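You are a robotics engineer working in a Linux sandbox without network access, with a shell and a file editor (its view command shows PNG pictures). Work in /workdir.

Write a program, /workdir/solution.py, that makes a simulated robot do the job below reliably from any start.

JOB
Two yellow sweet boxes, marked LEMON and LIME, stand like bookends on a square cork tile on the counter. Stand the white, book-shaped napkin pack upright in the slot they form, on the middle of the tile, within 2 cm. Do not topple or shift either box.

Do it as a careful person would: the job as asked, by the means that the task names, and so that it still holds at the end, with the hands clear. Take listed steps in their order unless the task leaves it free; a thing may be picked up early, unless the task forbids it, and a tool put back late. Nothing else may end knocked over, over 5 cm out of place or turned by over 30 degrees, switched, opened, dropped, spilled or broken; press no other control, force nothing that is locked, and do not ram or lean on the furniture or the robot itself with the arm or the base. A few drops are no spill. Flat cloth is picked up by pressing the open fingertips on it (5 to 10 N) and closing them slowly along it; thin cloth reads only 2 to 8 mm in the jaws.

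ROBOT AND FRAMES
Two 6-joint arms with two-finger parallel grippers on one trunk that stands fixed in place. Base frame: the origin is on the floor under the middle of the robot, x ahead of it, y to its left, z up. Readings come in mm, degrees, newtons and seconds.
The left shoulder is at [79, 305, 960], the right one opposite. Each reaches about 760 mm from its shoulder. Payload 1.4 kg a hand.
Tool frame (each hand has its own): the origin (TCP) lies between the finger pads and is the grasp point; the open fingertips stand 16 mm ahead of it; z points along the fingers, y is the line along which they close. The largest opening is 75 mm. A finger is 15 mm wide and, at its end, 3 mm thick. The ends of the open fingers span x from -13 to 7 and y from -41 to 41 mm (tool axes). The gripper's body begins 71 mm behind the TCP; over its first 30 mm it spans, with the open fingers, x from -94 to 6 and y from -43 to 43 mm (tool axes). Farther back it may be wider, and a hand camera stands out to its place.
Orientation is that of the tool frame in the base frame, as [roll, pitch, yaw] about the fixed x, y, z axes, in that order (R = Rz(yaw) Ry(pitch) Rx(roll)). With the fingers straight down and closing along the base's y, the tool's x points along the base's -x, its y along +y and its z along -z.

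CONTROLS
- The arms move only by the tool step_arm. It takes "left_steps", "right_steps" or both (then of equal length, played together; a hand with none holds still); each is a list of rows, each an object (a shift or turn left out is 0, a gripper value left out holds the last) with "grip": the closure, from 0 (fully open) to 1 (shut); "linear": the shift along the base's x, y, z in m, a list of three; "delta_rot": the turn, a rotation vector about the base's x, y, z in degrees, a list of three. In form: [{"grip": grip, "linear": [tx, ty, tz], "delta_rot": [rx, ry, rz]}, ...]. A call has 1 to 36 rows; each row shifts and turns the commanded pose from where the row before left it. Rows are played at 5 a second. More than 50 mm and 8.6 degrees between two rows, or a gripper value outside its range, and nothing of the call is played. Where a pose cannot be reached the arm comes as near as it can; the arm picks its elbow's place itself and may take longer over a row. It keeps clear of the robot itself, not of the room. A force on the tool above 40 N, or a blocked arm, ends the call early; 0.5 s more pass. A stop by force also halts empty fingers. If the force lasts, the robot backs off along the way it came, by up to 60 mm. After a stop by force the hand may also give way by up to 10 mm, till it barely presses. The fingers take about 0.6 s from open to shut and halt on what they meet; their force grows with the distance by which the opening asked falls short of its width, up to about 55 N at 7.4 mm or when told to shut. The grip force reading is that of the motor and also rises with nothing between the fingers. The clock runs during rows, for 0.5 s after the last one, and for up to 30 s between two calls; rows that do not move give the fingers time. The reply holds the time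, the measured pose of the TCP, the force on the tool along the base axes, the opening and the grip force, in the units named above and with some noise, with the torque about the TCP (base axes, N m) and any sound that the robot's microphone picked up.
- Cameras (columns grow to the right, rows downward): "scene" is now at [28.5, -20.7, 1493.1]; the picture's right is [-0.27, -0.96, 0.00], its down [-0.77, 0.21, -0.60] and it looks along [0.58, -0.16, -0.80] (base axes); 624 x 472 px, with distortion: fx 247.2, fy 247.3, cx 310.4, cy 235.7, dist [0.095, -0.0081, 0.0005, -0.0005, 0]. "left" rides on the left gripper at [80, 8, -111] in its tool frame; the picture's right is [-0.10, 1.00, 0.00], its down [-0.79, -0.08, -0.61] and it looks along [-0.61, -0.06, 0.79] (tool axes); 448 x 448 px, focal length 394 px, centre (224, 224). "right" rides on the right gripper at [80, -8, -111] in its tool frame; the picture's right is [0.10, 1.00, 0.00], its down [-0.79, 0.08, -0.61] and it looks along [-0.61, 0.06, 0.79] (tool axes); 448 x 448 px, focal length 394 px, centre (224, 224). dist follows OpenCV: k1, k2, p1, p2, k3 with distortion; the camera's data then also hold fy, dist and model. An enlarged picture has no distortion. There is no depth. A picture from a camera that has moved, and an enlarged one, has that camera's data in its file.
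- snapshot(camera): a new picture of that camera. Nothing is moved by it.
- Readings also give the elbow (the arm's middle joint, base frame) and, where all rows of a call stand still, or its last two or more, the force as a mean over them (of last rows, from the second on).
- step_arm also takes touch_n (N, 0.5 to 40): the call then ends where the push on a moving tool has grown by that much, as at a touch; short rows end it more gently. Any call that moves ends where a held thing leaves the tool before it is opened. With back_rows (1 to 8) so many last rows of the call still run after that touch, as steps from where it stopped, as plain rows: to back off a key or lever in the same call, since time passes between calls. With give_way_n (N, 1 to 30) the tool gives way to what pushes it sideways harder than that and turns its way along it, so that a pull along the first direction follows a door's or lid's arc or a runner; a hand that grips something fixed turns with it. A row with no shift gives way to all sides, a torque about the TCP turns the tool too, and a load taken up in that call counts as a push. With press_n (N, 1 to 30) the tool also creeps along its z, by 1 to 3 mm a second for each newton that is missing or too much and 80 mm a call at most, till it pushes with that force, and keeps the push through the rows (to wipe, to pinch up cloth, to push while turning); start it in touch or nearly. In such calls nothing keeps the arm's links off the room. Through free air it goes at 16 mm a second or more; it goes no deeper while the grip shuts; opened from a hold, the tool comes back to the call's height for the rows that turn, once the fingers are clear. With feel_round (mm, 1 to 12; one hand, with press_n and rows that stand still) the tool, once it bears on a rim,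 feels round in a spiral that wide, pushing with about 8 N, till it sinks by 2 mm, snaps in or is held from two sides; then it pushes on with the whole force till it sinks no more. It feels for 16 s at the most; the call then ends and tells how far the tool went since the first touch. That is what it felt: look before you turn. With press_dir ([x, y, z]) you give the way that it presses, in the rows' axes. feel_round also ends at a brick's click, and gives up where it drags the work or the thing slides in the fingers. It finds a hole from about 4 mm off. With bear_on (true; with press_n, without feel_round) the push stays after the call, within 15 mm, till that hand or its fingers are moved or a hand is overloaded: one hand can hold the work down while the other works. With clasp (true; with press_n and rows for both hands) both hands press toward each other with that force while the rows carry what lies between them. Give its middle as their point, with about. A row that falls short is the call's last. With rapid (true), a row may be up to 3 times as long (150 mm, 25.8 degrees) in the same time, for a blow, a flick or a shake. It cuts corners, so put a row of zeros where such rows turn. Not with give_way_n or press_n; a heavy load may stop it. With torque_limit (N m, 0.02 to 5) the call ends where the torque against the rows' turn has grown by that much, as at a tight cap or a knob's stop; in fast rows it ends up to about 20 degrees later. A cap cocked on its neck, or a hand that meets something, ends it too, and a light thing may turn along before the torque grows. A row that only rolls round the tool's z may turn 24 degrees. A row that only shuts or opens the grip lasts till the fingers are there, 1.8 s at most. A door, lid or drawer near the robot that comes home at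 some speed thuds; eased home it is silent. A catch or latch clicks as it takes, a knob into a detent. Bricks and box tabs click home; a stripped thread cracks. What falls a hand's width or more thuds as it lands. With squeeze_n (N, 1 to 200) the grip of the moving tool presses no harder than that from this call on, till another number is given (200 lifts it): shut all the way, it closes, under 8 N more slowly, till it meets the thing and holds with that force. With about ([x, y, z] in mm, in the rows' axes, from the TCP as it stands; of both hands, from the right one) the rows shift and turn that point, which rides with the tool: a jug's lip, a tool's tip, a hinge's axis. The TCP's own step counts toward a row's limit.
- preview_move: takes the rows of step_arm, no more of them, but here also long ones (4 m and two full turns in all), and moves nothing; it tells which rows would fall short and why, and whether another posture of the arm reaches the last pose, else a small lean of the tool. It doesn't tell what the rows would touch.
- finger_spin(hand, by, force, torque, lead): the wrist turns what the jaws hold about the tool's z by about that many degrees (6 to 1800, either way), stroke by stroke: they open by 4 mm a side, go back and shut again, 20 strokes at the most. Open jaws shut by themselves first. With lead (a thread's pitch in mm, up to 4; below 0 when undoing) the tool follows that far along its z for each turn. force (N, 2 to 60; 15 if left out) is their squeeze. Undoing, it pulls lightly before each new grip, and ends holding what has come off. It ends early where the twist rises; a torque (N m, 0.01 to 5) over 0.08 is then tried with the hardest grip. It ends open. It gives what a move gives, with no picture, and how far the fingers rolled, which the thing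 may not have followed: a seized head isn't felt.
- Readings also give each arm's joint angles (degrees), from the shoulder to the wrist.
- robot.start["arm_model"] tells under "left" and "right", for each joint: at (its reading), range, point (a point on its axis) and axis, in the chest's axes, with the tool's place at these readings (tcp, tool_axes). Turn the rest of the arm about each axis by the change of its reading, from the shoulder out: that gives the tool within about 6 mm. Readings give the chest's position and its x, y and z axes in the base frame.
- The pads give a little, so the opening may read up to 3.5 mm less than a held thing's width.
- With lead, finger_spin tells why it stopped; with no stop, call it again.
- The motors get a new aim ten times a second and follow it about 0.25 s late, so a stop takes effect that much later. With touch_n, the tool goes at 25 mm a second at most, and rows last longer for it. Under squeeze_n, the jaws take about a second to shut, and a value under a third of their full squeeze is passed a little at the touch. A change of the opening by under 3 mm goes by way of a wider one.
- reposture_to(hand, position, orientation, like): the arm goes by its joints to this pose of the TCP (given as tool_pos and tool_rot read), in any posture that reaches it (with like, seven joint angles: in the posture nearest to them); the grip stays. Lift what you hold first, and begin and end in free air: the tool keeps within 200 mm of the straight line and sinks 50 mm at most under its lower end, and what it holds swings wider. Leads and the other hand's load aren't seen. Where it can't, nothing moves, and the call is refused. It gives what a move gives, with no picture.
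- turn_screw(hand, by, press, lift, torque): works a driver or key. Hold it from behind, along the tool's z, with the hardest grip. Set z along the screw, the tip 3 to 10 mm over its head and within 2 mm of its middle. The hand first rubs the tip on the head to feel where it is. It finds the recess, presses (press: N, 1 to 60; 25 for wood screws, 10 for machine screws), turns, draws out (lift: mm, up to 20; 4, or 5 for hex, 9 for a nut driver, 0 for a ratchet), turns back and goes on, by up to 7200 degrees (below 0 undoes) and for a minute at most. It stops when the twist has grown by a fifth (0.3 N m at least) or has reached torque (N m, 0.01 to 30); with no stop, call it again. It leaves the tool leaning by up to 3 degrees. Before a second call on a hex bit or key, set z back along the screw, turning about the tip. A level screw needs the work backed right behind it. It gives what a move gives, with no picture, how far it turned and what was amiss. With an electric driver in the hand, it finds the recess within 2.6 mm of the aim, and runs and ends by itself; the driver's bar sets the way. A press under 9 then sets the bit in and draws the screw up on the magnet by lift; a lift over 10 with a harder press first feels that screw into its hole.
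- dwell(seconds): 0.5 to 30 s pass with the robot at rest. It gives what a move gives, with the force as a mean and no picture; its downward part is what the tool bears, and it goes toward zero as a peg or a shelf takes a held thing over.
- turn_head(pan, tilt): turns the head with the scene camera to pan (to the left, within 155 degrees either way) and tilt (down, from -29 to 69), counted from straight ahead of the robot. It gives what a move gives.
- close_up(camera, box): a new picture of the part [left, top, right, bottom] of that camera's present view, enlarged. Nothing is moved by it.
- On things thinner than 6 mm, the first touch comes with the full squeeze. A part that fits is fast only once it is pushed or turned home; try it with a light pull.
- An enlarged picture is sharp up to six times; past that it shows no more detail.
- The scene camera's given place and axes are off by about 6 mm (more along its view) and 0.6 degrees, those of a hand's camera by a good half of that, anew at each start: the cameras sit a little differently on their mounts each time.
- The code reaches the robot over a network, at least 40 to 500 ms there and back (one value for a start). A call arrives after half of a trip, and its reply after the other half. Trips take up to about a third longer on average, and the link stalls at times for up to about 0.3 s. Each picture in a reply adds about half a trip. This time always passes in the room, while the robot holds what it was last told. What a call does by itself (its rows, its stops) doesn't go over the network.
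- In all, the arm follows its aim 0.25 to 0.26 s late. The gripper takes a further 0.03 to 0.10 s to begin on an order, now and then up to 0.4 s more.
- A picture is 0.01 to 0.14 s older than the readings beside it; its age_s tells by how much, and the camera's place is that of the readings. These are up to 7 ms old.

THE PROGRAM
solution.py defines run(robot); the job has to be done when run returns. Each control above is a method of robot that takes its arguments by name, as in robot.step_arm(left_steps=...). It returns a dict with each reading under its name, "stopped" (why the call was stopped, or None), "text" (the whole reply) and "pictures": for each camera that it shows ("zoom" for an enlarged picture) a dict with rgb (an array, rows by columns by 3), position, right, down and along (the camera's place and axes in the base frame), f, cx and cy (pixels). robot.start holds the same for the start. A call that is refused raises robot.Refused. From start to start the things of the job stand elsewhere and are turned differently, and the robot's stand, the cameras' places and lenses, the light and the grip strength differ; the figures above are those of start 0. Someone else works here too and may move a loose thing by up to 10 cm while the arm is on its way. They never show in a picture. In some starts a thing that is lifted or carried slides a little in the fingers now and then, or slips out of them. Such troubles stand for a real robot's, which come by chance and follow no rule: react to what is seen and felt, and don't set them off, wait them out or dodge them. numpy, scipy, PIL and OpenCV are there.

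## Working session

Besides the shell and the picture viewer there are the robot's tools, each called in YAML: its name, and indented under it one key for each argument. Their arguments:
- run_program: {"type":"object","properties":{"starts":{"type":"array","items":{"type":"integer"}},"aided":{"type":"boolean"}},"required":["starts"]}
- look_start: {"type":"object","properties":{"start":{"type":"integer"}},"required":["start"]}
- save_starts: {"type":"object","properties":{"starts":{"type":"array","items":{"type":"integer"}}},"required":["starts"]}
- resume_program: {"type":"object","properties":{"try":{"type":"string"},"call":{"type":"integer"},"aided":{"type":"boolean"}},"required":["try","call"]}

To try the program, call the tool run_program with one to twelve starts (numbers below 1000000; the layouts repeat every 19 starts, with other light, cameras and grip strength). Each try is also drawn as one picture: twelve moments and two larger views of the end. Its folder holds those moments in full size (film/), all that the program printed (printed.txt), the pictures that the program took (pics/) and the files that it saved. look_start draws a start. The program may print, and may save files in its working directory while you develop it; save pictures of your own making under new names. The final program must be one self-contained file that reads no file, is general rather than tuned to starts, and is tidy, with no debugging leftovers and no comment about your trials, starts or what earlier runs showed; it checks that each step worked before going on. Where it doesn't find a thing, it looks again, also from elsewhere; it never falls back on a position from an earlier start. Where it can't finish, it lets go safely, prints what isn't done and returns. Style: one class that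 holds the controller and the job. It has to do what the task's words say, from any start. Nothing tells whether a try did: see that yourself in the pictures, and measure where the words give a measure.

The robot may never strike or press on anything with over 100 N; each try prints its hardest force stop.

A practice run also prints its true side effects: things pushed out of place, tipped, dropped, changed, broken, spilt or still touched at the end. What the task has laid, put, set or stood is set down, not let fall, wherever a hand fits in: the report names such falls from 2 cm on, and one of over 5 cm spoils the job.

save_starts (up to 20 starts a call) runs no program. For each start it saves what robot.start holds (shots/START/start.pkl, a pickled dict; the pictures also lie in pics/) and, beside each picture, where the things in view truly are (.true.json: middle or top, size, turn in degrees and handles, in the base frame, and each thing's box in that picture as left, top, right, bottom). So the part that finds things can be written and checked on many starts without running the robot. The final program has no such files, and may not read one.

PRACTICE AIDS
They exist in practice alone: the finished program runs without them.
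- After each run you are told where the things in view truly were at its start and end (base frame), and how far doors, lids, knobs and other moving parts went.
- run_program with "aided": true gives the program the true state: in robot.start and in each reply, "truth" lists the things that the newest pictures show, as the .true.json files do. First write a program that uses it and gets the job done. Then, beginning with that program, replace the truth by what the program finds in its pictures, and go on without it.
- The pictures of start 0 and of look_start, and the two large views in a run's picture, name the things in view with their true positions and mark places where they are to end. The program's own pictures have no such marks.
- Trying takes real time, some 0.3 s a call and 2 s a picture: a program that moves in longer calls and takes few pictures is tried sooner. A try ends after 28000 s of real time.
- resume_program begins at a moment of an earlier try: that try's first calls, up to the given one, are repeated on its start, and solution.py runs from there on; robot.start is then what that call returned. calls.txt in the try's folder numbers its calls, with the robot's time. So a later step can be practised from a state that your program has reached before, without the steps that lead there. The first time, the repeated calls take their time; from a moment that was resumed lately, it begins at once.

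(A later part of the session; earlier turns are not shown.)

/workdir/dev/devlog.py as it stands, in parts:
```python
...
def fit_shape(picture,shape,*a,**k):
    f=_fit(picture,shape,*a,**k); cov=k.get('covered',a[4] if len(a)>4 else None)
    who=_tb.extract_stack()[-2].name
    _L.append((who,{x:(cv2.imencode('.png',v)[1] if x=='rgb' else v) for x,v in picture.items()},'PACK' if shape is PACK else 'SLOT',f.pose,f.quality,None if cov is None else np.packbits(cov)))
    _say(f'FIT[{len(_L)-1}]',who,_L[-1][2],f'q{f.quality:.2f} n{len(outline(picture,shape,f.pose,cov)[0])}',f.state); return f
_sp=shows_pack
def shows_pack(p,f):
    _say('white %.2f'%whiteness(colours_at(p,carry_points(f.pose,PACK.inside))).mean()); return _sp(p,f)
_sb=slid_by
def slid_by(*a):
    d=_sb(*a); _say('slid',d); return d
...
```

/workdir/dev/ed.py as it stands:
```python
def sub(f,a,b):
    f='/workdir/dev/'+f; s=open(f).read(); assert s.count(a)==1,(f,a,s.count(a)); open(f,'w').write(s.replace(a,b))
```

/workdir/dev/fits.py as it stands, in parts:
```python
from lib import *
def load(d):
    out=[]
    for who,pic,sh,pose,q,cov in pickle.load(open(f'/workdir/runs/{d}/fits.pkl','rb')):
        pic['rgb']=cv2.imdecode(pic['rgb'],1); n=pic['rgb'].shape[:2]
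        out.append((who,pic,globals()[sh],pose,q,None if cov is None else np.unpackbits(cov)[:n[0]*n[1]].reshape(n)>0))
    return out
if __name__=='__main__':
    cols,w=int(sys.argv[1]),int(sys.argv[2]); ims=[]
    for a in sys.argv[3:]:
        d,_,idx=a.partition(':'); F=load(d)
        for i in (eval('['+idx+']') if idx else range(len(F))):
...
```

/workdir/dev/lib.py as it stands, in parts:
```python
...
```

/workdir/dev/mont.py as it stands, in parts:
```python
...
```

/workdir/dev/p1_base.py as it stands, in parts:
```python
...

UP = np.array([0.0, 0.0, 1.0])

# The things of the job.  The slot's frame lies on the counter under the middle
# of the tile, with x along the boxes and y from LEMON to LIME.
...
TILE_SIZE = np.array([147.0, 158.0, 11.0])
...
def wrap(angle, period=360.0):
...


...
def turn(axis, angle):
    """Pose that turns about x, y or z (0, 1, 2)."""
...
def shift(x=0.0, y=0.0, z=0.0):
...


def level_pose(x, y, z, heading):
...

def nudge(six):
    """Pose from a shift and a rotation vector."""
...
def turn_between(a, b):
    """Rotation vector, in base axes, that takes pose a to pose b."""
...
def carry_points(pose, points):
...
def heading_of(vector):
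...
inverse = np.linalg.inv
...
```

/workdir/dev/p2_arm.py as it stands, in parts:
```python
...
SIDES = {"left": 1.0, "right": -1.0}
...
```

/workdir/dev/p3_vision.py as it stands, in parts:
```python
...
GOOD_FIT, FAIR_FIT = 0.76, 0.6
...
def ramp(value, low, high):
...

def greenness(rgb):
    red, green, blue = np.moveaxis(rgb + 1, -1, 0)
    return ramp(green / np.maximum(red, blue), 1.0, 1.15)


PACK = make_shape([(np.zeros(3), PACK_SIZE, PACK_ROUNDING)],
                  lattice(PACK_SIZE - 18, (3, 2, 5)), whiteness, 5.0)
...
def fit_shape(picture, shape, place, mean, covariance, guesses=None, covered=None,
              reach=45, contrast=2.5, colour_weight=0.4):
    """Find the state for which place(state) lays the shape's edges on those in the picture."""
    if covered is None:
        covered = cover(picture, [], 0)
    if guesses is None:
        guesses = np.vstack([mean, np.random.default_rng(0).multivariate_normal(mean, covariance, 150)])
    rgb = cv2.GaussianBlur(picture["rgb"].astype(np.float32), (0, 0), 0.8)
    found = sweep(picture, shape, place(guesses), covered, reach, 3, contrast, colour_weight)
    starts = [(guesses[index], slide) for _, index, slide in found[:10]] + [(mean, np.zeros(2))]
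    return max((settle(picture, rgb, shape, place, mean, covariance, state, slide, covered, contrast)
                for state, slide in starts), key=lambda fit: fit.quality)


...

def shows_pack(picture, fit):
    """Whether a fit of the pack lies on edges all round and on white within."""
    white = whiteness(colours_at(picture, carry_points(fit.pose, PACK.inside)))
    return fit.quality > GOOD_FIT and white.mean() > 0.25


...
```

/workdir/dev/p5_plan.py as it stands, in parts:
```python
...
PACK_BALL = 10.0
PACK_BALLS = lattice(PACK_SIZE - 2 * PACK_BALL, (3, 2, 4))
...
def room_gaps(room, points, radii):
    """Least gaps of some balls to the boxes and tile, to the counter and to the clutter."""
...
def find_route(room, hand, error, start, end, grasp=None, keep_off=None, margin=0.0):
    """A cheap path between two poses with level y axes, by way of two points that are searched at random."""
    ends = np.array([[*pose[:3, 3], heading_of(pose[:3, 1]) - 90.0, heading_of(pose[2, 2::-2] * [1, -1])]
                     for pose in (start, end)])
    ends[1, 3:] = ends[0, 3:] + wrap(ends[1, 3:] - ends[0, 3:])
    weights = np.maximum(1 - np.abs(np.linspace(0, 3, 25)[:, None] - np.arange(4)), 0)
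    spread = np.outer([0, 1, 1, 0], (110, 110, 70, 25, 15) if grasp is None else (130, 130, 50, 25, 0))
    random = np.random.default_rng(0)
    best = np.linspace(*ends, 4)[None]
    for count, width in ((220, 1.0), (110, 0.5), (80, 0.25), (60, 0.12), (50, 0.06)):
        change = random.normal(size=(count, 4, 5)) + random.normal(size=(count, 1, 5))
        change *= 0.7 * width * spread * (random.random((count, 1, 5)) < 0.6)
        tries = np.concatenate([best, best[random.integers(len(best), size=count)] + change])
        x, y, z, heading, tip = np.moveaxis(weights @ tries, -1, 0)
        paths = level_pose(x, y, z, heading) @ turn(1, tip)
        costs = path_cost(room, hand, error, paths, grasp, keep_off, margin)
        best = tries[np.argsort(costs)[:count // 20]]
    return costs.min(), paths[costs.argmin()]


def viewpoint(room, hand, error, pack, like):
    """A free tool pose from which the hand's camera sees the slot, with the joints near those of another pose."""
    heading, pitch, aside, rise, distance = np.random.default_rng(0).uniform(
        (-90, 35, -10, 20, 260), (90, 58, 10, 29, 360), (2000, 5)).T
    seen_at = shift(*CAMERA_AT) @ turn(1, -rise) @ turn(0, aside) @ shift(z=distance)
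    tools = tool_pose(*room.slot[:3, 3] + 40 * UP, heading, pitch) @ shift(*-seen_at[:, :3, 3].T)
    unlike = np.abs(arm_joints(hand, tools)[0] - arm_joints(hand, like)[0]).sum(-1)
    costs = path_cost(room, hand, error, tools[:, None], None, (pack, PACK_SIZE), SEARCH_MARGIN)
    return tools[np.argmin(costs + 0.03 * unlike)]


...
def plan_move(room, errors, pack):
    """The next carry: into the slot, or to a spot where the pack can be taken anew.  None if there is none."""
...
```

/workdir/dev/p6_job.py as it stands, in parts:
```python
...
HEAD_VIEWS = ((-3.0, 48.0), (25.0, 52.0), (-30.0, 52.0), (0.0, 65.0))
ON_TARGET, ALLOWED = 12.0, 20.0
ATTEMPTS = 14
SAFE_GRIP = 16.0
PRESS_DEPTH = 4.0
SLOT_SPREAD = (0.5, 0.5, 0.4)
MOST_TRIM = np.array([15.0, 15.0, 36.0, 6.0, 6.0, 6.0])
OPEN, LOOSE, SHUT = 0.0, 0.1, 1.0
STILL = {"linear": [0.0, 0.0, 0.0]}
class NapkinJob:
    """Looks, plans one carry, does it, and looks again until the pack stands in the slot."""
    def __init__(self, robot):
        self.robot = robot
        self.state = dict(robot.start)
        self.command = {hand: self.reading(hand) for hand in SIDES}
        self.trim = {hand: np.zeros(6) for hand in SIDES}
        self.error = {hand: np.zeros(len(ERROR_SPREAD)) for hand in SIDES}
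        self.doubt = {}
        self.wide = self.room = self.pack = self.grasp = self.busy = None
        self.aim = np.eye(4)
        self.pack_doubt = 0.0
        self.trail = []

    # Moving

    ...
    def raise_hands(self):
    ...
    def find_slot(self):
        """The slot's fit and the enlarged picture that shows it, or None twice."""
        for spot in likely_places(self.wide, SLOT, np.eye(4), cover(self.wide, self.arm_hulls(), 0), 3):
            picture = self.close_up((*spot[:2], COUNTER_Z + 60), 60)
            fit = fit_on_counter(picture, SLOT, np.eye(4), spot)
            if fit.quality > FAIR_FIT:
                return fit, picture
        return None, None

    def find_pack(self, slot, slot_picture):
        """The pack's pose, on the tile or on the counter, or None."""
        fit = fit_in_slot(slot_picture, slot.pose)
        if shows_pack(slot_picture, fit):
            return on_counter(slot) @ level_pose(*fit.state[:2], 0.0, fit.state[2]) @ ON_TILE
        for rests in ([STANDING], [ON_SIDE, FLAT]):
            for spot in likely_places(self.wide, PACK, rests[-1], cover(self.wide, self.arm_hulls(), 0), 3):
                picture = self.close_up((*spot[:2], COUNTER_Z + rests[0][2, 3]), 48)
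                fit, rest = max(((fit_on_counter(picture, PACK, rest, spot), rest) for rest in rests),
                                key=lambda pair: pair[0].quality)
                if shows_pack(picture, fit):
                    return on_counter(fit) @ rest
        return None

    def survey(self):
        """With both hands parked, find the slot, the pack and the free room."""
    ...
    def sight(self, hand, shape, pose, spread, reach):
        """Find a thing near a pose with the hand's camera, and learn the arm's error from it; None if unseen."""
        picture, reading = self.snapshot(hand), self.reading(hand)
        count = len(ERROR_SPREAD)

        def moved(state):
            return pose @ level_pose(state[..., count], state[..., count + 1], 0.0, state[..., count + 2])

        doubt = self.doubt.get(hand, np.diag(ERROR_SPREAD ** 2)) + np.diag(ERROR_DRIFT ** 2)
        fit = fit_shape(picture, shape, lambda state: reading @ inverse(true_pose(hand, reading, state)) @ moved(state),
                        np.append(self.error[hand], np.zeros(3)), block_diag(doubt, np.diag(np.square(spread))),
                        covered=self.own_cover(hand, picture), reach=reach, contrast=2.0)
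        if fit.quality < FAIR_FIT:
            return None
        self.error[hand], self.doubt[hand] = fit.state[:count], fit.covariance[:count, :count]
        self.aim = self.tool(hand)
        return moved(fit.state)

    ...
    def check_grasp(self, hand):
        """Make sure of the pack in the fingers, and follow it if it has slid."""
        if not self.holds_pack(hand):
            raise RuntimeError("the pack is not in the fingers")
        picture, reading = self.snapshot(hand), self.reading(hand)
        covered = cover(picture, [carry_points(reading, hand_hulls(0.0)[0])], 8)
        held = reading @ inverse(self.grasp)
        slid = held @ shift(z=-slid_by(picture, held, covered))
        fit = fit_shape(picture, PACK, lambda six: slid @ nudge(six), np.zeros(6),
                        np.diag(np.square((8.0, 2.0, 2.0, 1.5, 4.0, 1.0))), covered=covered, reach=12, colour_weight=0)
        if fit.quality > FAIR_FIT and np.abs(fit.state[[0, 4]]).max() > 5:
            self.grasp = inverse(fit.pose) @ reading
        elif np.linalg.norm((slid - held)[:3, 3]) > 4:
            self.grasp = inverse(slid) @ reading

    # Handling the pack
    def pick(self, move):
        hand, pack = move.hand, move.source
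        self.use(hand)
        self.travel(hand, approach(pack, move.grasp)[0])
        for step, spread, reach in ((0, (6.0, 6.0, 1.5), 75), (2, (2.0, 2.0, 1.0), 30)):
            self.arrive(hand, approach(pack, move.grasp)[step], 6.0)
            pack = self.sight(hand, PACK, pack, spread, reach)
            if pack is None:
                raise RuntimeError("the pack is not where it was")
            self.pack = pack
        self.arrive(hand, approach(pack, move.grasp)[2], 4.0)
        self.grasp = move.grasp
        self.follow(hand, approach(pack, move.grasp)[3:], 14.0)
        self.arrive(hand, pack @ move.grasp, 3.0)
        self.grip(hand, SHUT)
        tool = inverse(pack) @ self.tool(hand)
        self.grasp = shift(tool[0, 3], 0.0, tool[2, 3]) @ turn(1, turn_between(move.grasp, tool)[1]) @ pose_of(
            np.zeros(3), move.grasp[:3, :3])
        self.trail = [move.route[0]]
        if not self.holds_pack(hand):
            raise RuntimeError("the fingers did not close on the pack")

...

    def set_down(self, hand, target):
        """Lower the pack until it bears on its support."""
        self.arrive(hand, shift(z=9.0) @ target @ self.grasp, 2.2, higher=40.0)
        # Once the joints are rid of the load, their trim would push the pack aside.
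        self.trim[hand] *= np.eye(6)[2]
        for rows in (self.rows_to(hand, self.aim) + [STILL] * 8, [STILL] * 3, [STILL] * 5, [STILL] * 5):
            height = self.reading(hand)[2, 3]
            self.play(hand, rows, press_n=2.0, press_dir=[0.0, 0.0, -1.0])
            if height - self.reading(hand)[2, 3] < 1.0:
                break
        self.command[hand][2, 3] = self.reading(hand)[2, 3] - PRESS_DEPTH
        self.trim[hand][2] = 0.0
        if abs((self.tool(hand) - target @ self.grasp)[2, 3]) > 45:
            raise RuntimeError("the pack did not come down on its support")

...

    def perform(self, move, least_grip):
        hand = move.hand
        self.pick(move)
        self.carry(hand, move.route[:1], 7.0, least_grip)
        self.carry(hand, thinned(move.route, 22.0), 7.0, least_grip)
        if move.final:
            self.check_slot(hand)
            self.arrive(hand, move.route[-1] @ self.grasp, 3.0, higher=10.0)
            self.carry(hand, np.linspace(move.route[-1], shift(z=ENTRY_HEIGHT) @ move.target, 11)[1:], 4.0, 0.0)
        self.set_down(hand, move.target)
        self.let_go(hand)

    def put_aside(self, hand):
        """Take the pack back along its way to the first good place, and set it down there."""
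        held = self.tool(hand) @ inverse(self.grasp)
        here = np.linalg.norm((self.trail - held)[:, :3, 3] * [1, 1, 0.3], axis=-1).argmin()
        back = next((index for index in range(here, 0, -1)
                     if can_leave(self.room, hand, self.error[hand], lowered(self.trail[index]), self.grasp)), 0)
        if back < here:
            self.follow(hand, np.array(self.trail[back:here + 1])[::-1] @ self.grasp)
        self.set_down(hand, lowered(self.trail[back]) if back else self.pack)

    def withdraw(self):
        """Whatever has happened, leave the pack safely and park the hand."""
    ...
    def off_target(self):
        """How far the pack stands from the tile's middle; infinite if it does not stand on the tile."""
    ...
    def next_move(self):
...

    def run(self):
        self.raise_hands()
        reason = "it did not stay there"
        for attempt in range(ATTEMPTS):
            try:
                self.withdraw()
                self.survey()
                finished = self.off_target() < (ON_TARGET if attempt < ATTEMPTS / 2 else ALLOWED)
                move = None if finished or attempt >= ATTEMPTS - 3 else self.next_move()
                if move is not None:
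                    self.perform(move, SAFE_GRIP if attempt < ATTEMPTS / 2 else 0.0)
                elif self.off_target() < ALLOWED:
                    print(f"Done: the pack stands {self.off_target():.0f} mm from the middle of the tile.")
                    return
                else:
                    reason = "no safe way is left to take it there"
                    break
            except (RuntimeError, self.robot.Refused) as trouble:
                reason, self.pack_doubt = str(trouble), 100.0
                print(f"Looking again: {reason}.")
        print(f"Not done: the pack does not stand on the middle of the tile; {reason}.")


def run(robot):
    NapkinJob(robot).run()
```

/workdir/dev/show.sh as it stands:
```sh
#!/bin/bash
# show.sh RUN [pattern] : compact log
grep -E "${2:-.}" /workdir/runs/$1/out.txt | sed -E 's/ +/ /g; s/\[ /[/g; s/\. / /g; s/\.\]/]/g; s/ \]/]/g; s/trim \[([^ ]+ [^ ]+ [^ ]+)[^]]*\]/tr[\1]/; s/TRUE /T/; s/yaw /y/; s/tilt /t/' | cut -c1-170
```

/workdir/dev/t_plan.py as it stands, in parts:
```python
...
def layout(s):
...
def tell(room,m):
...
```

```bash
cd /workdir; dev/show.sh 010_start124 | sed -n '/#103 /,/#150 /p' | grep -E 'FIT.*(sight|counter)|PLAN|believed|#1(1|2[0-4])' | cut -c1-150;  dev/show.sh 010_start124 'in_slot PACK q0.[89]'; cd dev; python fits.py 4 400 010_start124:31,32,33,34,40 010_start126:1,17,28
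```

```text
 believed [486.3 158.9 981.7] grasp [-14.4 0 29.3] T[488 158 983] y-149.0 t0
 FIT[28] fit_on_counter SLOT q0.88 n305 [614.5 -27.3 -120.9 -2.4 0.4 0.4]
 FIT[30] fit_on_counter PACK q0.94 n88 [490.5 161.2 30.5 -3.4 0.2 -0.3]
PLAN slot [614.5 -27.3] -121 edge 392.48110134356705 pack [490.5 161.2 983] 30 cost 11.9 right p70 final True to [614.5 -27.3 999] hd 59 via [547.7 -1
 #112 t217 r n13 [530.6 -151.5 1020.5] lag [-6.7 1.9 -0.4] tr[0 0 0] F [-8 -1 -2] w 74.7 T[488 158 983] y-149.0 t0 
 FIT[31] sight SLOT q0.80 n209 [-0.1 -0.7 0.1 0.7 0.6 0.5 0.6 0.1 -0.8 -7.3 -2.2 0 -0 0 0]
 #114 t221 r n5 [433.5 -36.7 1057.1] lag [-2.6 -0.9 3.4] tr[0 0 0] F [-4 -5 -3] w 74.7 T[488 158 983] y-149.0 t0 
 FIT[32] sight SLOT q0.83 n233 [0.1 0.1 -0.6 0.4 0.8 0.6 1.1 0.1 -3.1 -9.7 -1.9 0.5 0.1 0.1 0]
PLAN slot [614.5 -27.3] -121 edge 392.48110134356705 pack [490.5 161.2 983] 30 cost 12.2 right p70 final True to [614.5 -27.3 999] hd 59 via [547.7 -1
 #116 t228 r n6 [403.4 102.3 1022.6] lag [-2.4 0 -3.3] tr[0 0 0] F [-1 -5 -2] w 74.7 T[488 158 983] y-149.0 t0 
 FIT[33] sight PACK q0.90 n50 [0.1 0.3 -0.4 0.6 0.7 0.4 1.3 0.1 -4 -9.2 -1.6 0.2 3.3 2.8 -0]
 #118 t230 r n4 [439.5 126.4 1031.9] lag [-2.5 -1.6 2.7] tr[0 0 0] F [-4 -5 -2] w 74.7 T[488 158 983] y-149.0 t0 
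 FIT[34] sight PACK q0.84 n42 [-0.1 0.4 -1 0.9 1.1 0.3 2.6 0.1 -2.9 -9.9 1.5 -0.1 -2 -1.6 0.2]
 #120 t232 r n1 [438.3 123 1024.1] lag [-1.1 1.2 -4.7] tr[0 0 0] F [2 6 1] w 74.7 T[488 158 983] y-149.0 t0 
 #121 t234 r n1 [439.5 121.3 1023.1] lag [-1 0.6 -9.9] tr[1 -1.1 4.2] F [0 0 -2] w 74.7 T[488 158 983] y-149.0 t0 
 #122 t235 r n1 [439.3 121.7 1026.5] lag [-1.1 0.5 -11.5] tr[1 -0.6 9.3] F [0 0 -2] w 74.7 T[488 158 983] y-149.0 t0 
 #123 t237 r n6 [489.7 150.6 1023] lag [-2.4 -1.5 2.7] tr[1 -0.6 9.3] F [-7 -8 -1] w 74.7 T[488 158 983] y-149.0 t0 
 #124 t238 r n1 [491.4 153.5 1012.9] lag [-1.9 -0.6 3.3] tr[2.2 1.3 -1.5] F [2 1 1] w 74.7 T[488 158 983] y-149.0 t0 
 believed [491.1 162.6 983] grasp [-13.9 0 28.9] T[490 155 983] y-149.0 t1
 believed [491.3 161.8 1023] grasp [-13.9 0 28.9] T[491 155 1022] y-150.0 t0
 believed [544.5 -138 1045.4] grasp [-13.9 0 28.9] T[546 -149 1042] y-121.0 t3
 FIT[40] sight SLOT q0.89 n41 [-0.1 0.5 -1.1 0.5 0.7 0.2 3.1 -0.1 -3.5 -9.3 1.7 -0.3 0 -0 0.1]
 believed [615.8 -29.9 1039.8] grasp [-13.9 0 28.9] T[617 -42 1037] y-121.0 t0
 believed [615.9 -28.4 1004.9] grasp [-13.9 0 28.9] T[617 -40 999] y-121.0 t0
 FIT[44] fit_in_slot PACK q0.94 n68 [9.9 8.1 -1.1 0.1 -0.3 0.1]
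 FIT[53] fit_in_slot PACK q0.89 n63 [5.1 2.4 0.1 -0.1 -0.1 0.1]
```

View /workdir/pics/a.png

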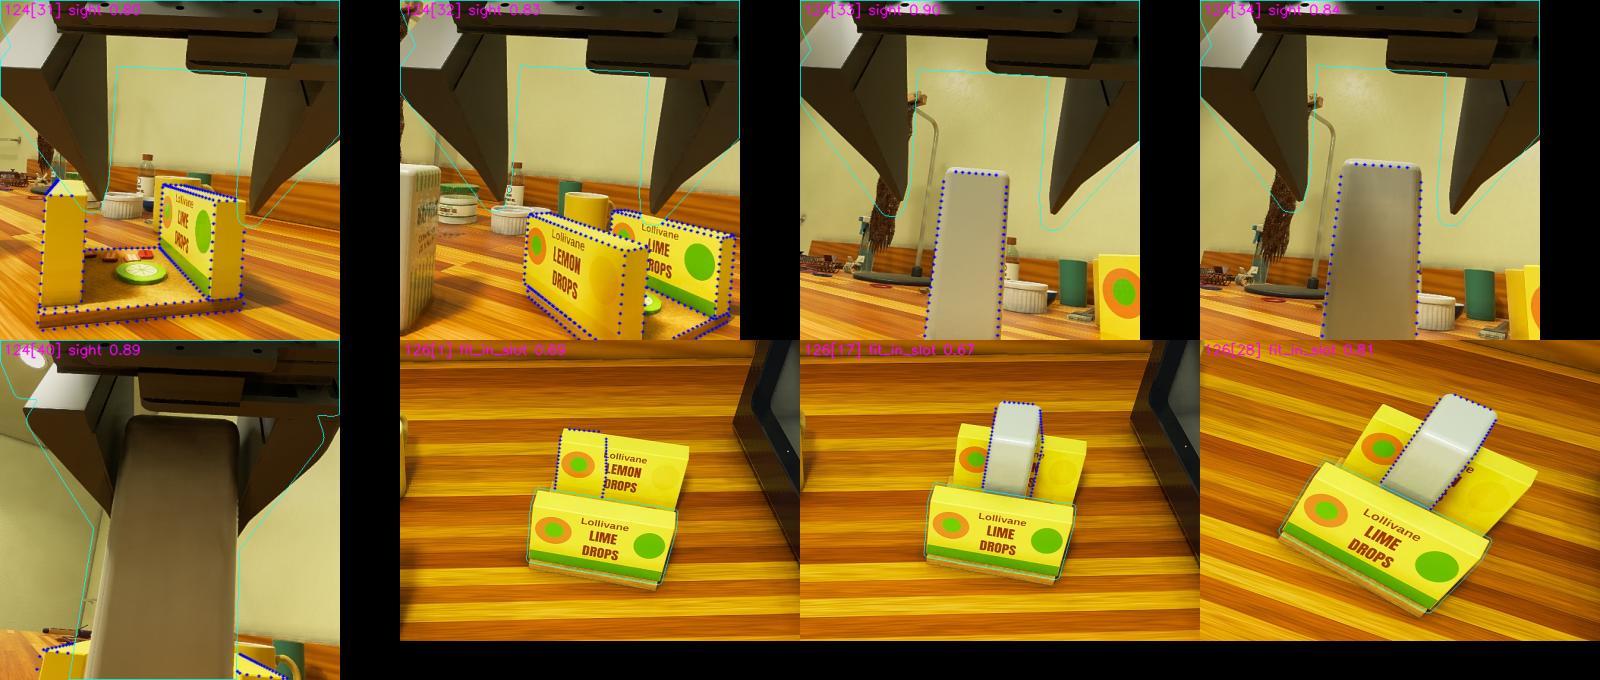

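```bash
cd /workdir; cat > dev/sd.py <<'E'
import sys,glob,re,json,numpy as np
np.set_printoptions(precision=1,suppress=True,linewidth=220)
def vec(s): return np.array([float(x) for x in s.split()])
def row(l):
    m=re.search(r'#\d+ t\d+ (\w) n\d+ \[(.*?)\] lag \[(.*?)\] trim \[(.*?)\].*TRUE \[(.*?)\] yaw (\S+) tilt (\S+)',l)
    return m and (m[1],vec(m[2]),vec(m[3]),vec(m[4]),vec(m[5]),float(m[6]),m[7])
A=[]
for d in sorted(sum((glob.glob(f'/workdir/runs/{a}*') for a in sys.argv[1:]),[])):
    L=[l.strip() for l in open(d+'/out.txt')]; s=int(d.split('start')[1])
    T=json.load(open(f'/workdir/shots/{s%19}/pics/000_scene.true.json')); T=T['things'] if isinstance(T,dict) else T
    tile=np.array([t for t in T if t['name'].startswith('cork')][0]['centre'][:2])
    for i,l in enumerate(L):
        if l.startswith('PLAN') and 'cost' in l: plan=re.search(r'slot \[(.*?)\].* (p\d+) final (\w+) to \[(.*?)\] hd (\S+)',l)
        if 'check_grasp' in l: cg=vec(re.search(r'n\d+ \[(.*?)\]',l)[1])
        if l=='SET_DOWN' and plan[3]=='True':
            j=next(k for k in range(i,len(L)) if L[k]=='LET_GO'); R=[row(x) for x in L[i:j] if row(x)]
            a,r=R[-1],row(L[j+1]); bel=vec(re.search(r'believed \[(.*?)\]',L[j-1])[1]); tg=vec(plan[4])
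            if np.hypot(*(r[4]-tg)[:2])>35: continue
            h=np.radians(float(plan[5])); M=np.array([[np.cos(h),np.sin(h)],[-np.sin(h),np.cos(h)]])
            f=lambda v:M@v[:2]; e=f(vec(plan[1])-tile)
            A.append(np.r_[f(r[4][:2]-tile),f(bel-tg),f(a[4]-bel)+e,f(a[4]-bel)+e-cg[:2]])
            print(s,a[0],plan[2],'hd',plan[5],'final',A[-1][:2],'bel',A[-1][2:4],'cal',A[-1][4:6],'seen',cg)
print(np.mean(A,0),np.std(A,0))
E
python dev/sd.py 009 010 | sed -E 's/ +/ /g; s/\[ /[/g; s/\. / /g; s/\.\]/]/g; s/ \]/]/g'
```

```text
100 r p50 hd 62 final [-2.1 -6.8] bel [2 -0.2] cal [-5.4 -3.7] seen [-1.6 -0.7 -0.5 0.5 -0.2 0]
101 r p60 hd 50 final [2.8 -8.1] bel [4.2 -2.6] cal [-4.1 -2.7] seen [-2.1 0.1 0 0.3 1.1 -0]
103 l p75 hd -55 final [6.1 14] bel [6.4 3.3] cal [-2 5.7] seen [-0.2 3.1 0.3 0.2 0.6 -0.2]
103 l p80 hd -55 final [1.8 6.1] bel [4.4 0.3] cal [-3.9 3] seen [-2.2 3.5 -1 0.1 1.7 -0.3]
104 r p70 hd 51 final [8 -5.1] bel [3.3 -0.8] cal [2.7 -0.9] seen [-0.2 1.1 0.4 0 0.2 -0.1]
106 r p55 hd -19 final [1.2 8.9] bel [4.4 1] cal [-4.5 2.8] seen [-4.4 3.7 1.6 0.1 1.7 -0.4]
107 r p70 hd -16 final [10.6 3] bel [5.8 2.4] cal [0.7 -0.9] seen [-0 0.6 0.4 -0.1 1.4 -0.1]
113 l p65 hd -45 final [6.4 -0.7] bel [7.3 -2.1] cal [-0.1 -0.4] seen [-1.2 0.4 -0.1 0.2 3.7 -0]
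95 l p60 hd -40 final [4.9 -1.1] bel [4.7 0.4] cal [-2.7 1.2] seen [-2.6 1.6 -2.1 -0.2 0.5 -0.2]
115 r p55 hd -28 final [-2.2 -2.3] bel [0.5 -1.1] cal [-2.2 -2.1] seen [-1.9 0.9 -1 0.4 1.1 -0]
119 r p55 hd 62 final [-0.8 -4.9] bel [1.8 0.2] cal [-4 -4.7] seen [-0.3 -3.1 0.2 -0.2 -0.3 0.4]
121 r p60 hd 28 final [-4.9 1.5] bel [-1.4 1.2] cal [-3.5 0.3] seen [-0.9 0.9 -0.3 -0.2 0.1 -0.2]
124 r p70 hd 59 final [-10.6 -7.6] bel [-0.2 -1.8] cal [-10.4 -5.8] seen [-3.9 -1.7 -0.5 0.2 -0 0.1]
124 r p80 hd 59 final [-6.2 -1.4] bel [-0 1.6] cal [-6.1 -3] seen [0.2 -1.6 0.3 1 -0.1 0.1]
126 r p70 hd -17 final [4.1 0.2] bel [3.9 1.7] cal [-0.7 -3.1] seen [-1.8 -0.9 -0.3 -0.1 3.3 0.2]
128 r p55 hd 20 final [-1.5 1.6] bel [1 -0.8] cal [-3.8 1.8] seen [-2.6 1.2 -0 -0.2 0.4 -0.1]
130 l p65 hd -52 final [-0.3 2.8] bel [2 0.5] cal [-2.2 0.9] seen [-0.5 -0.2 -0.1 0 1 0.1]
131 r p70 hd 7 final [-4.3 -2.5] bel [-3.1 -0.3] cal [-1.3 -2.2] seen [-0.4 -1.8 0.2 0.2 1.1 0.2]
[0.7 -0.1 2.6 0.2 -3 -0.8 -1.5 -1.2] [5.3 5.6 2.7 1.5 2.8 2.9 2.4 1.6]
```

```bash
cd /workdir/dev; python - <<'E'
from ed import sub
sub('p6_job.py','''        if fit.quality > FAIR_FIT and np.abs(fit.state[[0, 4]]).max() > 5:
            self.grasp = inverse(fit.pose) @ reading
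        elif np.linalg.norm((slid - held)[:3, 3]) > 4:
            self.grasp = inverse(slid) @ reading
''','''        if fit.quality > FAIR_FIT:
            seen = fit.pose if abs(fit.state[4]) > 4 else seen @ shift(*fit.state[:2])
        if np.linalg.norm((seen - held)[:3, 3] * [1, 1, 0.4]) > 1.5 or np.abs(turn_between(held, seen)).max() > 1:
            self.grasp = inverse(seen) @ reading
''')
sub('p6_job.py','''        slid = held @ shift(z=-slid_by(picture, held, covered))
        fit = fit_shape(picture, PACK, lambda six: slid @ nudge(six), np.zeros(6),
                        np.diag(np.square((8.0, 2.0, 2.0, 1.5, 4.0, 1.0))), covered=covered, reach=12, colour_weight=0)
''','''        seen = held @ shift(z=-slid_by(picture, held, covered))
        fit = fit_shape(picture, PACK, lambda six: seen @ nudge(six), np.zeros(6),
                        np.diag(np.square(HELD_SPREAD)), covered=covered, reach=12, colour_weight=0)
''')
sub('p6_job.py','SLOT_SPREAD = (0.5, 0.5, 0.4)\n','SLOT_SPREAD = (0.5, 0.5, 0.4)\nHELD_SPREAD = (8.0, 3.0, 2.0, 1.5, 4.0, 1.0)\n')
sub('p3_vision.py','''def greenness(rgb):
    red, green, blue = np.moveaxis(rgb + 1, -1, 0)
    return ramp(green / np.maximum(red, blue), 1.0, 1.15)


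''','')
sub('p3_vision.py','def shows_pack(picture, fit):','def shows_pack(picture, fit, least):')
sub('p3_vision.py','fit.quality > GOOD_FIT and white','fit.quality > least and white')
sub('p6_job.py','if shows_pack(slot_picture, fit):','if shows_pack(slot_picture, fit, FAIR_FIT) and np.abs(fit.state[:2]).max() < TILE_SIZE[0] / 2:')
sub('p6_job.py','if shows_pack(picture, fit):','if shows_pack(picture, fit, GOOD_FIT):')
sub('devlog.py','def shows_pack(p,f):','def shows_pack(p,f,l):')
sub('devlog.py','return _sp(p,f)','return _sp(p,f,l)')
sub('p6_job.py','def set_down(self, hand, target):','def set_down(self, hand, target, within):')
sub('p6_job.py','self.grasp, 2.2, higher=40.0)','self.grasp, within, higher=40.0)')
sub('p6_job.py','self.set_down(hand, move.target)','self.set_down(hand, move.target, 2.2 if move.final else 5.0)')
sub('p6_job.py','if back else self.pack)','if back else self.pack, 10.0)')
E
cd ..; for r in runs/009* runs/010*; do grep -A1 'in_slot PACK' $r/out.txt | grep -v '^--' | paste - - | sed -E 's/ +/ /g' | awk '{print $4,$5,$NF}' | tr '\n' ';'; done; echo
```

```text
q0.59 n43 0.00;q0.93 n65 0.77;q0.49 n64 0.00;q0.47 n58 0.00;q0.94 n65 0.66;q0.48 n41 0.00;q0.91 n65 0.65;q0.93 n63 0.62;q0.52 n52 0.05;q0.94 n61 0.64;q0.59 n75 0.04;q0.86 n88 0.97;q0.68 n45 0.01;q0.89 n61 0.74;q0.50 n58 0.08;q0.91 n88 0.74;q0.54 n60 0.06;q0.93 n88 0.69;q0.52 n88 0.03;q0.51 n88 0.00;q0.89 n88 0.97;q0.54 n43 0.00;q0.94 n66 0.68;q0.57 n44 0.04;q0.57 n44 0.04;q0.92 n69 0.68;q0.56 n45 0.00;q0.55 n45 0.00;q0.54 n45 0.00;q0.54 n45 0.00;q0.55 n45 0.00;q0.94 n68 0.68;q0.89 n63 0.65;q0.69 n40 0.02;q0.67 n56 0.74;q0.81 n56 0.73;q0.53 n46 0.09;q0.52 n46 0.09;q0.91 n73 0.69;q0.50 n45 0.03;q0.54 n45 0.03;q0.88 n70 0.76;q0.62 n56 0.06;q0.62 n56 0.06;q0.92 n88 0.73;
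```

```bash
cd /workdir; grep -h 'sight PACK' runs/00[689]*/out.txt runs/010*/out.txt | sed -E 's/.* q([0-9.]+).*/\1/' | sort | uniq -c | tr -s ' \n' ' '; echo; grep -h 'sight SLOT' runs/00[689]*/out.txt runs/010*/out.txt | sed -E 's/.* q([0-9.]+).*/\1/' | sort | uniq -c | tr -s ' \n' ' '
cat > dev/t_moved.py <<'E'
from lib import *
from fits import load
rng=np.random.default_rng(1); res=[]
for d in sorted(glob.glob('/workdir/runs/010*')+glob.glob('/workdir/runs/009*')):
    F=[f for f in load(d.split('/')[-1]) if f[0]=='sight' and f[2] is PACK][:2]
    for (who,pic,sh,pose,q,cov),(spread,reach) in zip(F,(((6.,6,1.5),75),((2.,2,1),30))):
        for k in range(10):
            r,a=rng.uniform(10,100),rng.uniform(0,7); prior=pose@level_pose(r*np.cos(a),r*np.sin(a),0,rng.choice([0,rng.normal()*15]))
            f=fit_shape(pic,PACK,lambda s:prior@nudge(s)@level_pose(s[...,6],s[...,7],0.,s[...,8]),np.zeros(9),np.diag(np.square((2,2,2,.6,.6,.6)+spread)),covered=cov,reach=reach,contrast=2.)
            e=(inverse(pose)@f.pose); res.append((reach,r,f.quality,*e[:2,3],heading_of(e[:3,0])))
res=np.array(res); bad=(np.abs(res[:,3])>10)|(np.abs(res[:,4])>5)|(np.abs(res[:,5])>8)
np.set_printoptions(precision=2)
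print(len(res),bad.sum()); print(res[bad&(res[:,2]>.6)]); print('good accepted',(~bad&(res[:,2]>.7)).sum(),'max r',res[~bad&(res[:,2]>.7),1].max())
E
cd dev; time python t_moved.py
```

```text
 1 0.81 2 0.82 6 0.83 9 0.84 8 0.85 13 0.86 10 0.87 6 0.88 6 0.89 8 0.90 4 0.91 1 0.93 
 9 0.00 1 0.71 1 0.73 4 0.76 1 0.77 5 0.78 9 0.79 4 0.80 5 0.81 9 0.82 7 0.83 8 0.84 6 0.85 4 0.86 1 0.87 3 0.88 4 0.89 320 277
[[ 75.    24.46   0.67  11.76   1.89   0.43]
 [ 30.    55.98   0.6   31.08 -54.7   -6.9 ]
 [ 75.    84.81   0.7   81.21  51.82   1.89]
 [ 75.    21.2    0.82  11.93  -4.23 -11.07]
 [ 75.    30.87   0.67  14.81   1.2   -0.4 ]
 [ 30.    18.37   0.66  16.51   3.47   1.01]
 [ 75.    35.01   0.72  20.77   4.23   1.24]
 [ 30.    74.76   0.74 -47.57 -57.94  14.86]
 [ 75.    16.22   0.76  17.35   2.29   9.98]
 [ 75.    34.47   0.61  13.11  -4.04  -4.18]
 [ 75.    26.23   0.66  13.59  -2.16  -0.43]
 [ 75.    32.65   0.62  17.11   3.34   0.75]
 [ 75.    31.12   0.72  22.33  -0.26  -8.4 ]
 [ 75.    24.6    0.75  16.32  -0.65  -7.27]
 [ 30.    23.17   0.62  19.72   2.54  -0.66]
 [ 30.    27.43   0.63  25.61  -5.35 -16.75]
 [ 30.    46.09   0.61 -43.16  -1.43   6.05]
 [ 30.    23.22   0.62  18.63   3.28   2.74]
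 [ 75.    28.96   0.6  -27.42   4.09   0.03]
 [ 75.    79.36   0.62  62.51  58.01   0.46]
 [ 75.    85.4    0.66  80.42  -0.64  24.38]
 [ 75.    39.65   0.76  19.01   3.04   0.9 ]
 [ 75.    40.5    0.65  42.18   4.6   17.81]
 [ 75.    37.54   0.81  19.71   3.19   1.15]
 [ 30.    23.34   0.61  18.35   1.41  -2.92]
 [ 75.    39.23   0.6   20.09  -3.2   -0.87]
 [ 75.    30.33   0.67  20.03  -2.78  -0.45]
 [ 75.    35.66   0.62  21.1   -2.24   0.58]
 [ 30.    15.64   0.61 -14.53  -1.04   0.81]
 [ 75.    26.74   0.62  20.26   1.28  -0.39]
 [ 30.    43.46   0.63 -43.25   7.05  -0.11]]
good accepted 35 max r 33.19600270346009
real	1m26.992s
user	1m24.124s
sys	0m1.177s
```

```bash
cd /workdir/dev; python - <<'E'
from ed import sub
sub('p1_base.py','UP = np.array([0.0, 0.0, 1.0])\n','UP = np.array([0.0, 0.0, 1.0])\nRANDOM = np.random.default_rng(0)\n')
sub('p3_vision.py','np.random.default_rng(0).multi','RANDOM.multi')
sub('p5_plan.py','np.random.default_rng(0).uniform','RANDOM.uniform')
sub('p5_plan.py','    random = np.random.default_rng(0)\n','')
sub('p5_plan.py','random.normal(size=(count, 4, 5)) + random.normal','RANDOM.normal(size=(count, 4, 5)) + RANDOM.normal')
sub('p5_plan.py','(random.random(','(RANDOM.random(')
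sub('p5_plan.py','[random.integers','[RANDOM.integers')
sub('p6_job.py','ATTEMPTS = 14\n','FUSSY_ROUNDS, WORKING_ROUNDS, ROUNDS = 12, 20, 23\n')
sub('p6_job.py','ON_TARGET, ALLOWED = 12.0, 20.0','ON_TARGET, ALLOWED = 13.0, 20.0')
sub('p6_job.py','        self.trail = []\n','        self.trail = []\n        self.fussy = True\n')
sub('p6_job.py','''        if fit.quality < FAIR_FIT:
            return None
''','''        least = GOOD_FIT if shape is PACK and self.fussy else FAIR_FIT
        if fit.quality < least or np.abs(fit.state[count:] / spread).max() > 3:
            return None
''')
sub('p6_job.py','(6.0, 6.0, 1.5), 75), (2, (2.0, 2.0, 1.0), 30)','(5.0, 5.0, 1.5), 75), (2, (2.5, 2.5, 1.0), 30)')
sub('p6_job.py','''            if pack is None:
                raise RuntimeError("the pack is not where it was")
''','''            if pack is None:
                del self.doubt[hand]
                raise RuntimeError("the pack is not where it was")
''')
sub('p6_job.py','''    def perform(self, move, least_grip):
        hand = move.hand
''','''    def perform(self, move):
        hand, least_grip = move.hand, SAFE_GRIP if self.fussy else 0.0
''')
s=open('p6_job.py').read()
i=s.index('    def run(self):')
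s=s[:i]+'''    def run(self):
        reason = "it did not stay there"
        for count in range(ROUNDS):
            self.fussy = count < FUSSY_ROUNDS
            try:
                if self.wide is None:
                    self.raise_hands()
                self.withdraw()
                self.survey()
                finished = self.off_target() < ON_TARGET
                move = None if finished or count >= WORKING_ROUNDS else self.next_move()
                if move is not None:
                    self.perform(move)
                elif self.off_target() < ALLOWED:
                    print(f"Done: the pack stands {self.off_target():.0f} mm from the middle of the tile.")
                    return
                else:
                    reason = "no safe way is left to take it there"
                    break
            except (RuntimeError, self.robot.Refused) as trouble:
                reason, self.pack_doubt = str(trouble), 100.0
                print(f"Looking again: {reason}.")
        print(f"Not done: the pack does not stand on the middle of the tile; {reason}.")


def run(robot):
    NapkinJob(robot).run()
'''
open('p6_job.py','w').write(s)
E
cat > t_disp.py <<'E'
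from lib import *
from t_plan import layout,tell
rng=np.random.default_rng(int(sys.argv[1]))
for rep in range(int(sys.argv[2])):
  for s in range(19):
    room,P0=layout(s)
    while 1:
        r,a=rng.uniform(50,100),rng.uniform(0,6.283); P=shift(r*np.cos(a),r*np.sin(a))@P0@turn(2,rng.uniform(-25,25))
        g=room_gaps(room,carry_points(P,PACK_BALLS),PACK_BALL)
        if g[::2].min()>15 and P[0,3]>room.edge+45: break
    out=[f'{s} d{(P-P0)[:2,3].round()} y{wrap(heading_of(P[:3,0]),180):.0f} gap{g[::2].round()}']; worst=0
    for k in range(4):
        m=plan_move(room,{h:np.zeros(12) for h in SIDES},P)
        if m is None: out.append('NONE'); worst=999; break
        out.append(tell(room,m)); P=m.target; worst=max(worst,m.cost)
        if m.final: break
    print(f'{worst:.0f}',' | '.join(out),flush=True)
E
./build.sh devlog.py; export OMP_NUM_THREADS=1 OPENBLAS_NUM_THREADS=1; python t_disp.py 1 3 > /tmp/d1.txt & python t_disp.py 2 3 > /tmp/d2.txt; wait; cat /tmp/d?.txt | sort -rn | head -9; cat /tmp/d?.txt | wc -l
```

```text
1151 ../solution.py
37 5 d[ 80. -17.] y9 gap[ 45. 170.] |  37.1 r p50 FINAL hd 62 skew 0 far room 48 zmax 46 xmin 157
35 12 d[98.  9.] y14 gap[150.  70.] |  35.0 r p75 FINAL hd -16 skew 90 near room 42 zmax 46 xmin 92
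32 15 d[16. 53.] y-11 gap[289. 200.] |  32.3 r p70 FINAL hd -8 skew -90 far room 54 zmax 46 xmin 164
32 15 d[10. 56.] y3 gap[299. 210.] |  31.5 r p65 FINAL hd -8 skew -90 far room 45 zmax 46 xmin 158
32 12 d[-2. 54.] y6 gap[210. 170.] |  31.7 r p75 FINAL hd -16 skew 90 near room 42 zmax 46 xmin 115
31 9 d[57. 50.] y6 gap[193. 240.] |  30.6 l p55 stage [547.  80. 983.] hd 15 room 37 zmax 40 xmin 100 |  22.2 r p65 FINAL hd 51 skew 0 far room 46 zmax 73 xmin 100
31 9 d[  4. 100.] y-12 gap[240. 290.] |  30.9 l p50 stage [547.  80. 983.] hd 15 room 28 zmax 40 xmin 74 |  22.2 r p65 FINAL hd 51 skew 0 far room 46 zmax 62 xmin 100
31 15 d[84. 23.] y10 gap[257. 131.] |  31.2 r p65 FINAL hd -8 skew -90 far room 45 zmax 46 xmin 232
31 15 d[52. 29.] y18 gap[266. 160.] |  31.2 r p65 FINAL hd -8 skew -90 far room 45 zmax 46 xmin 200
114
```

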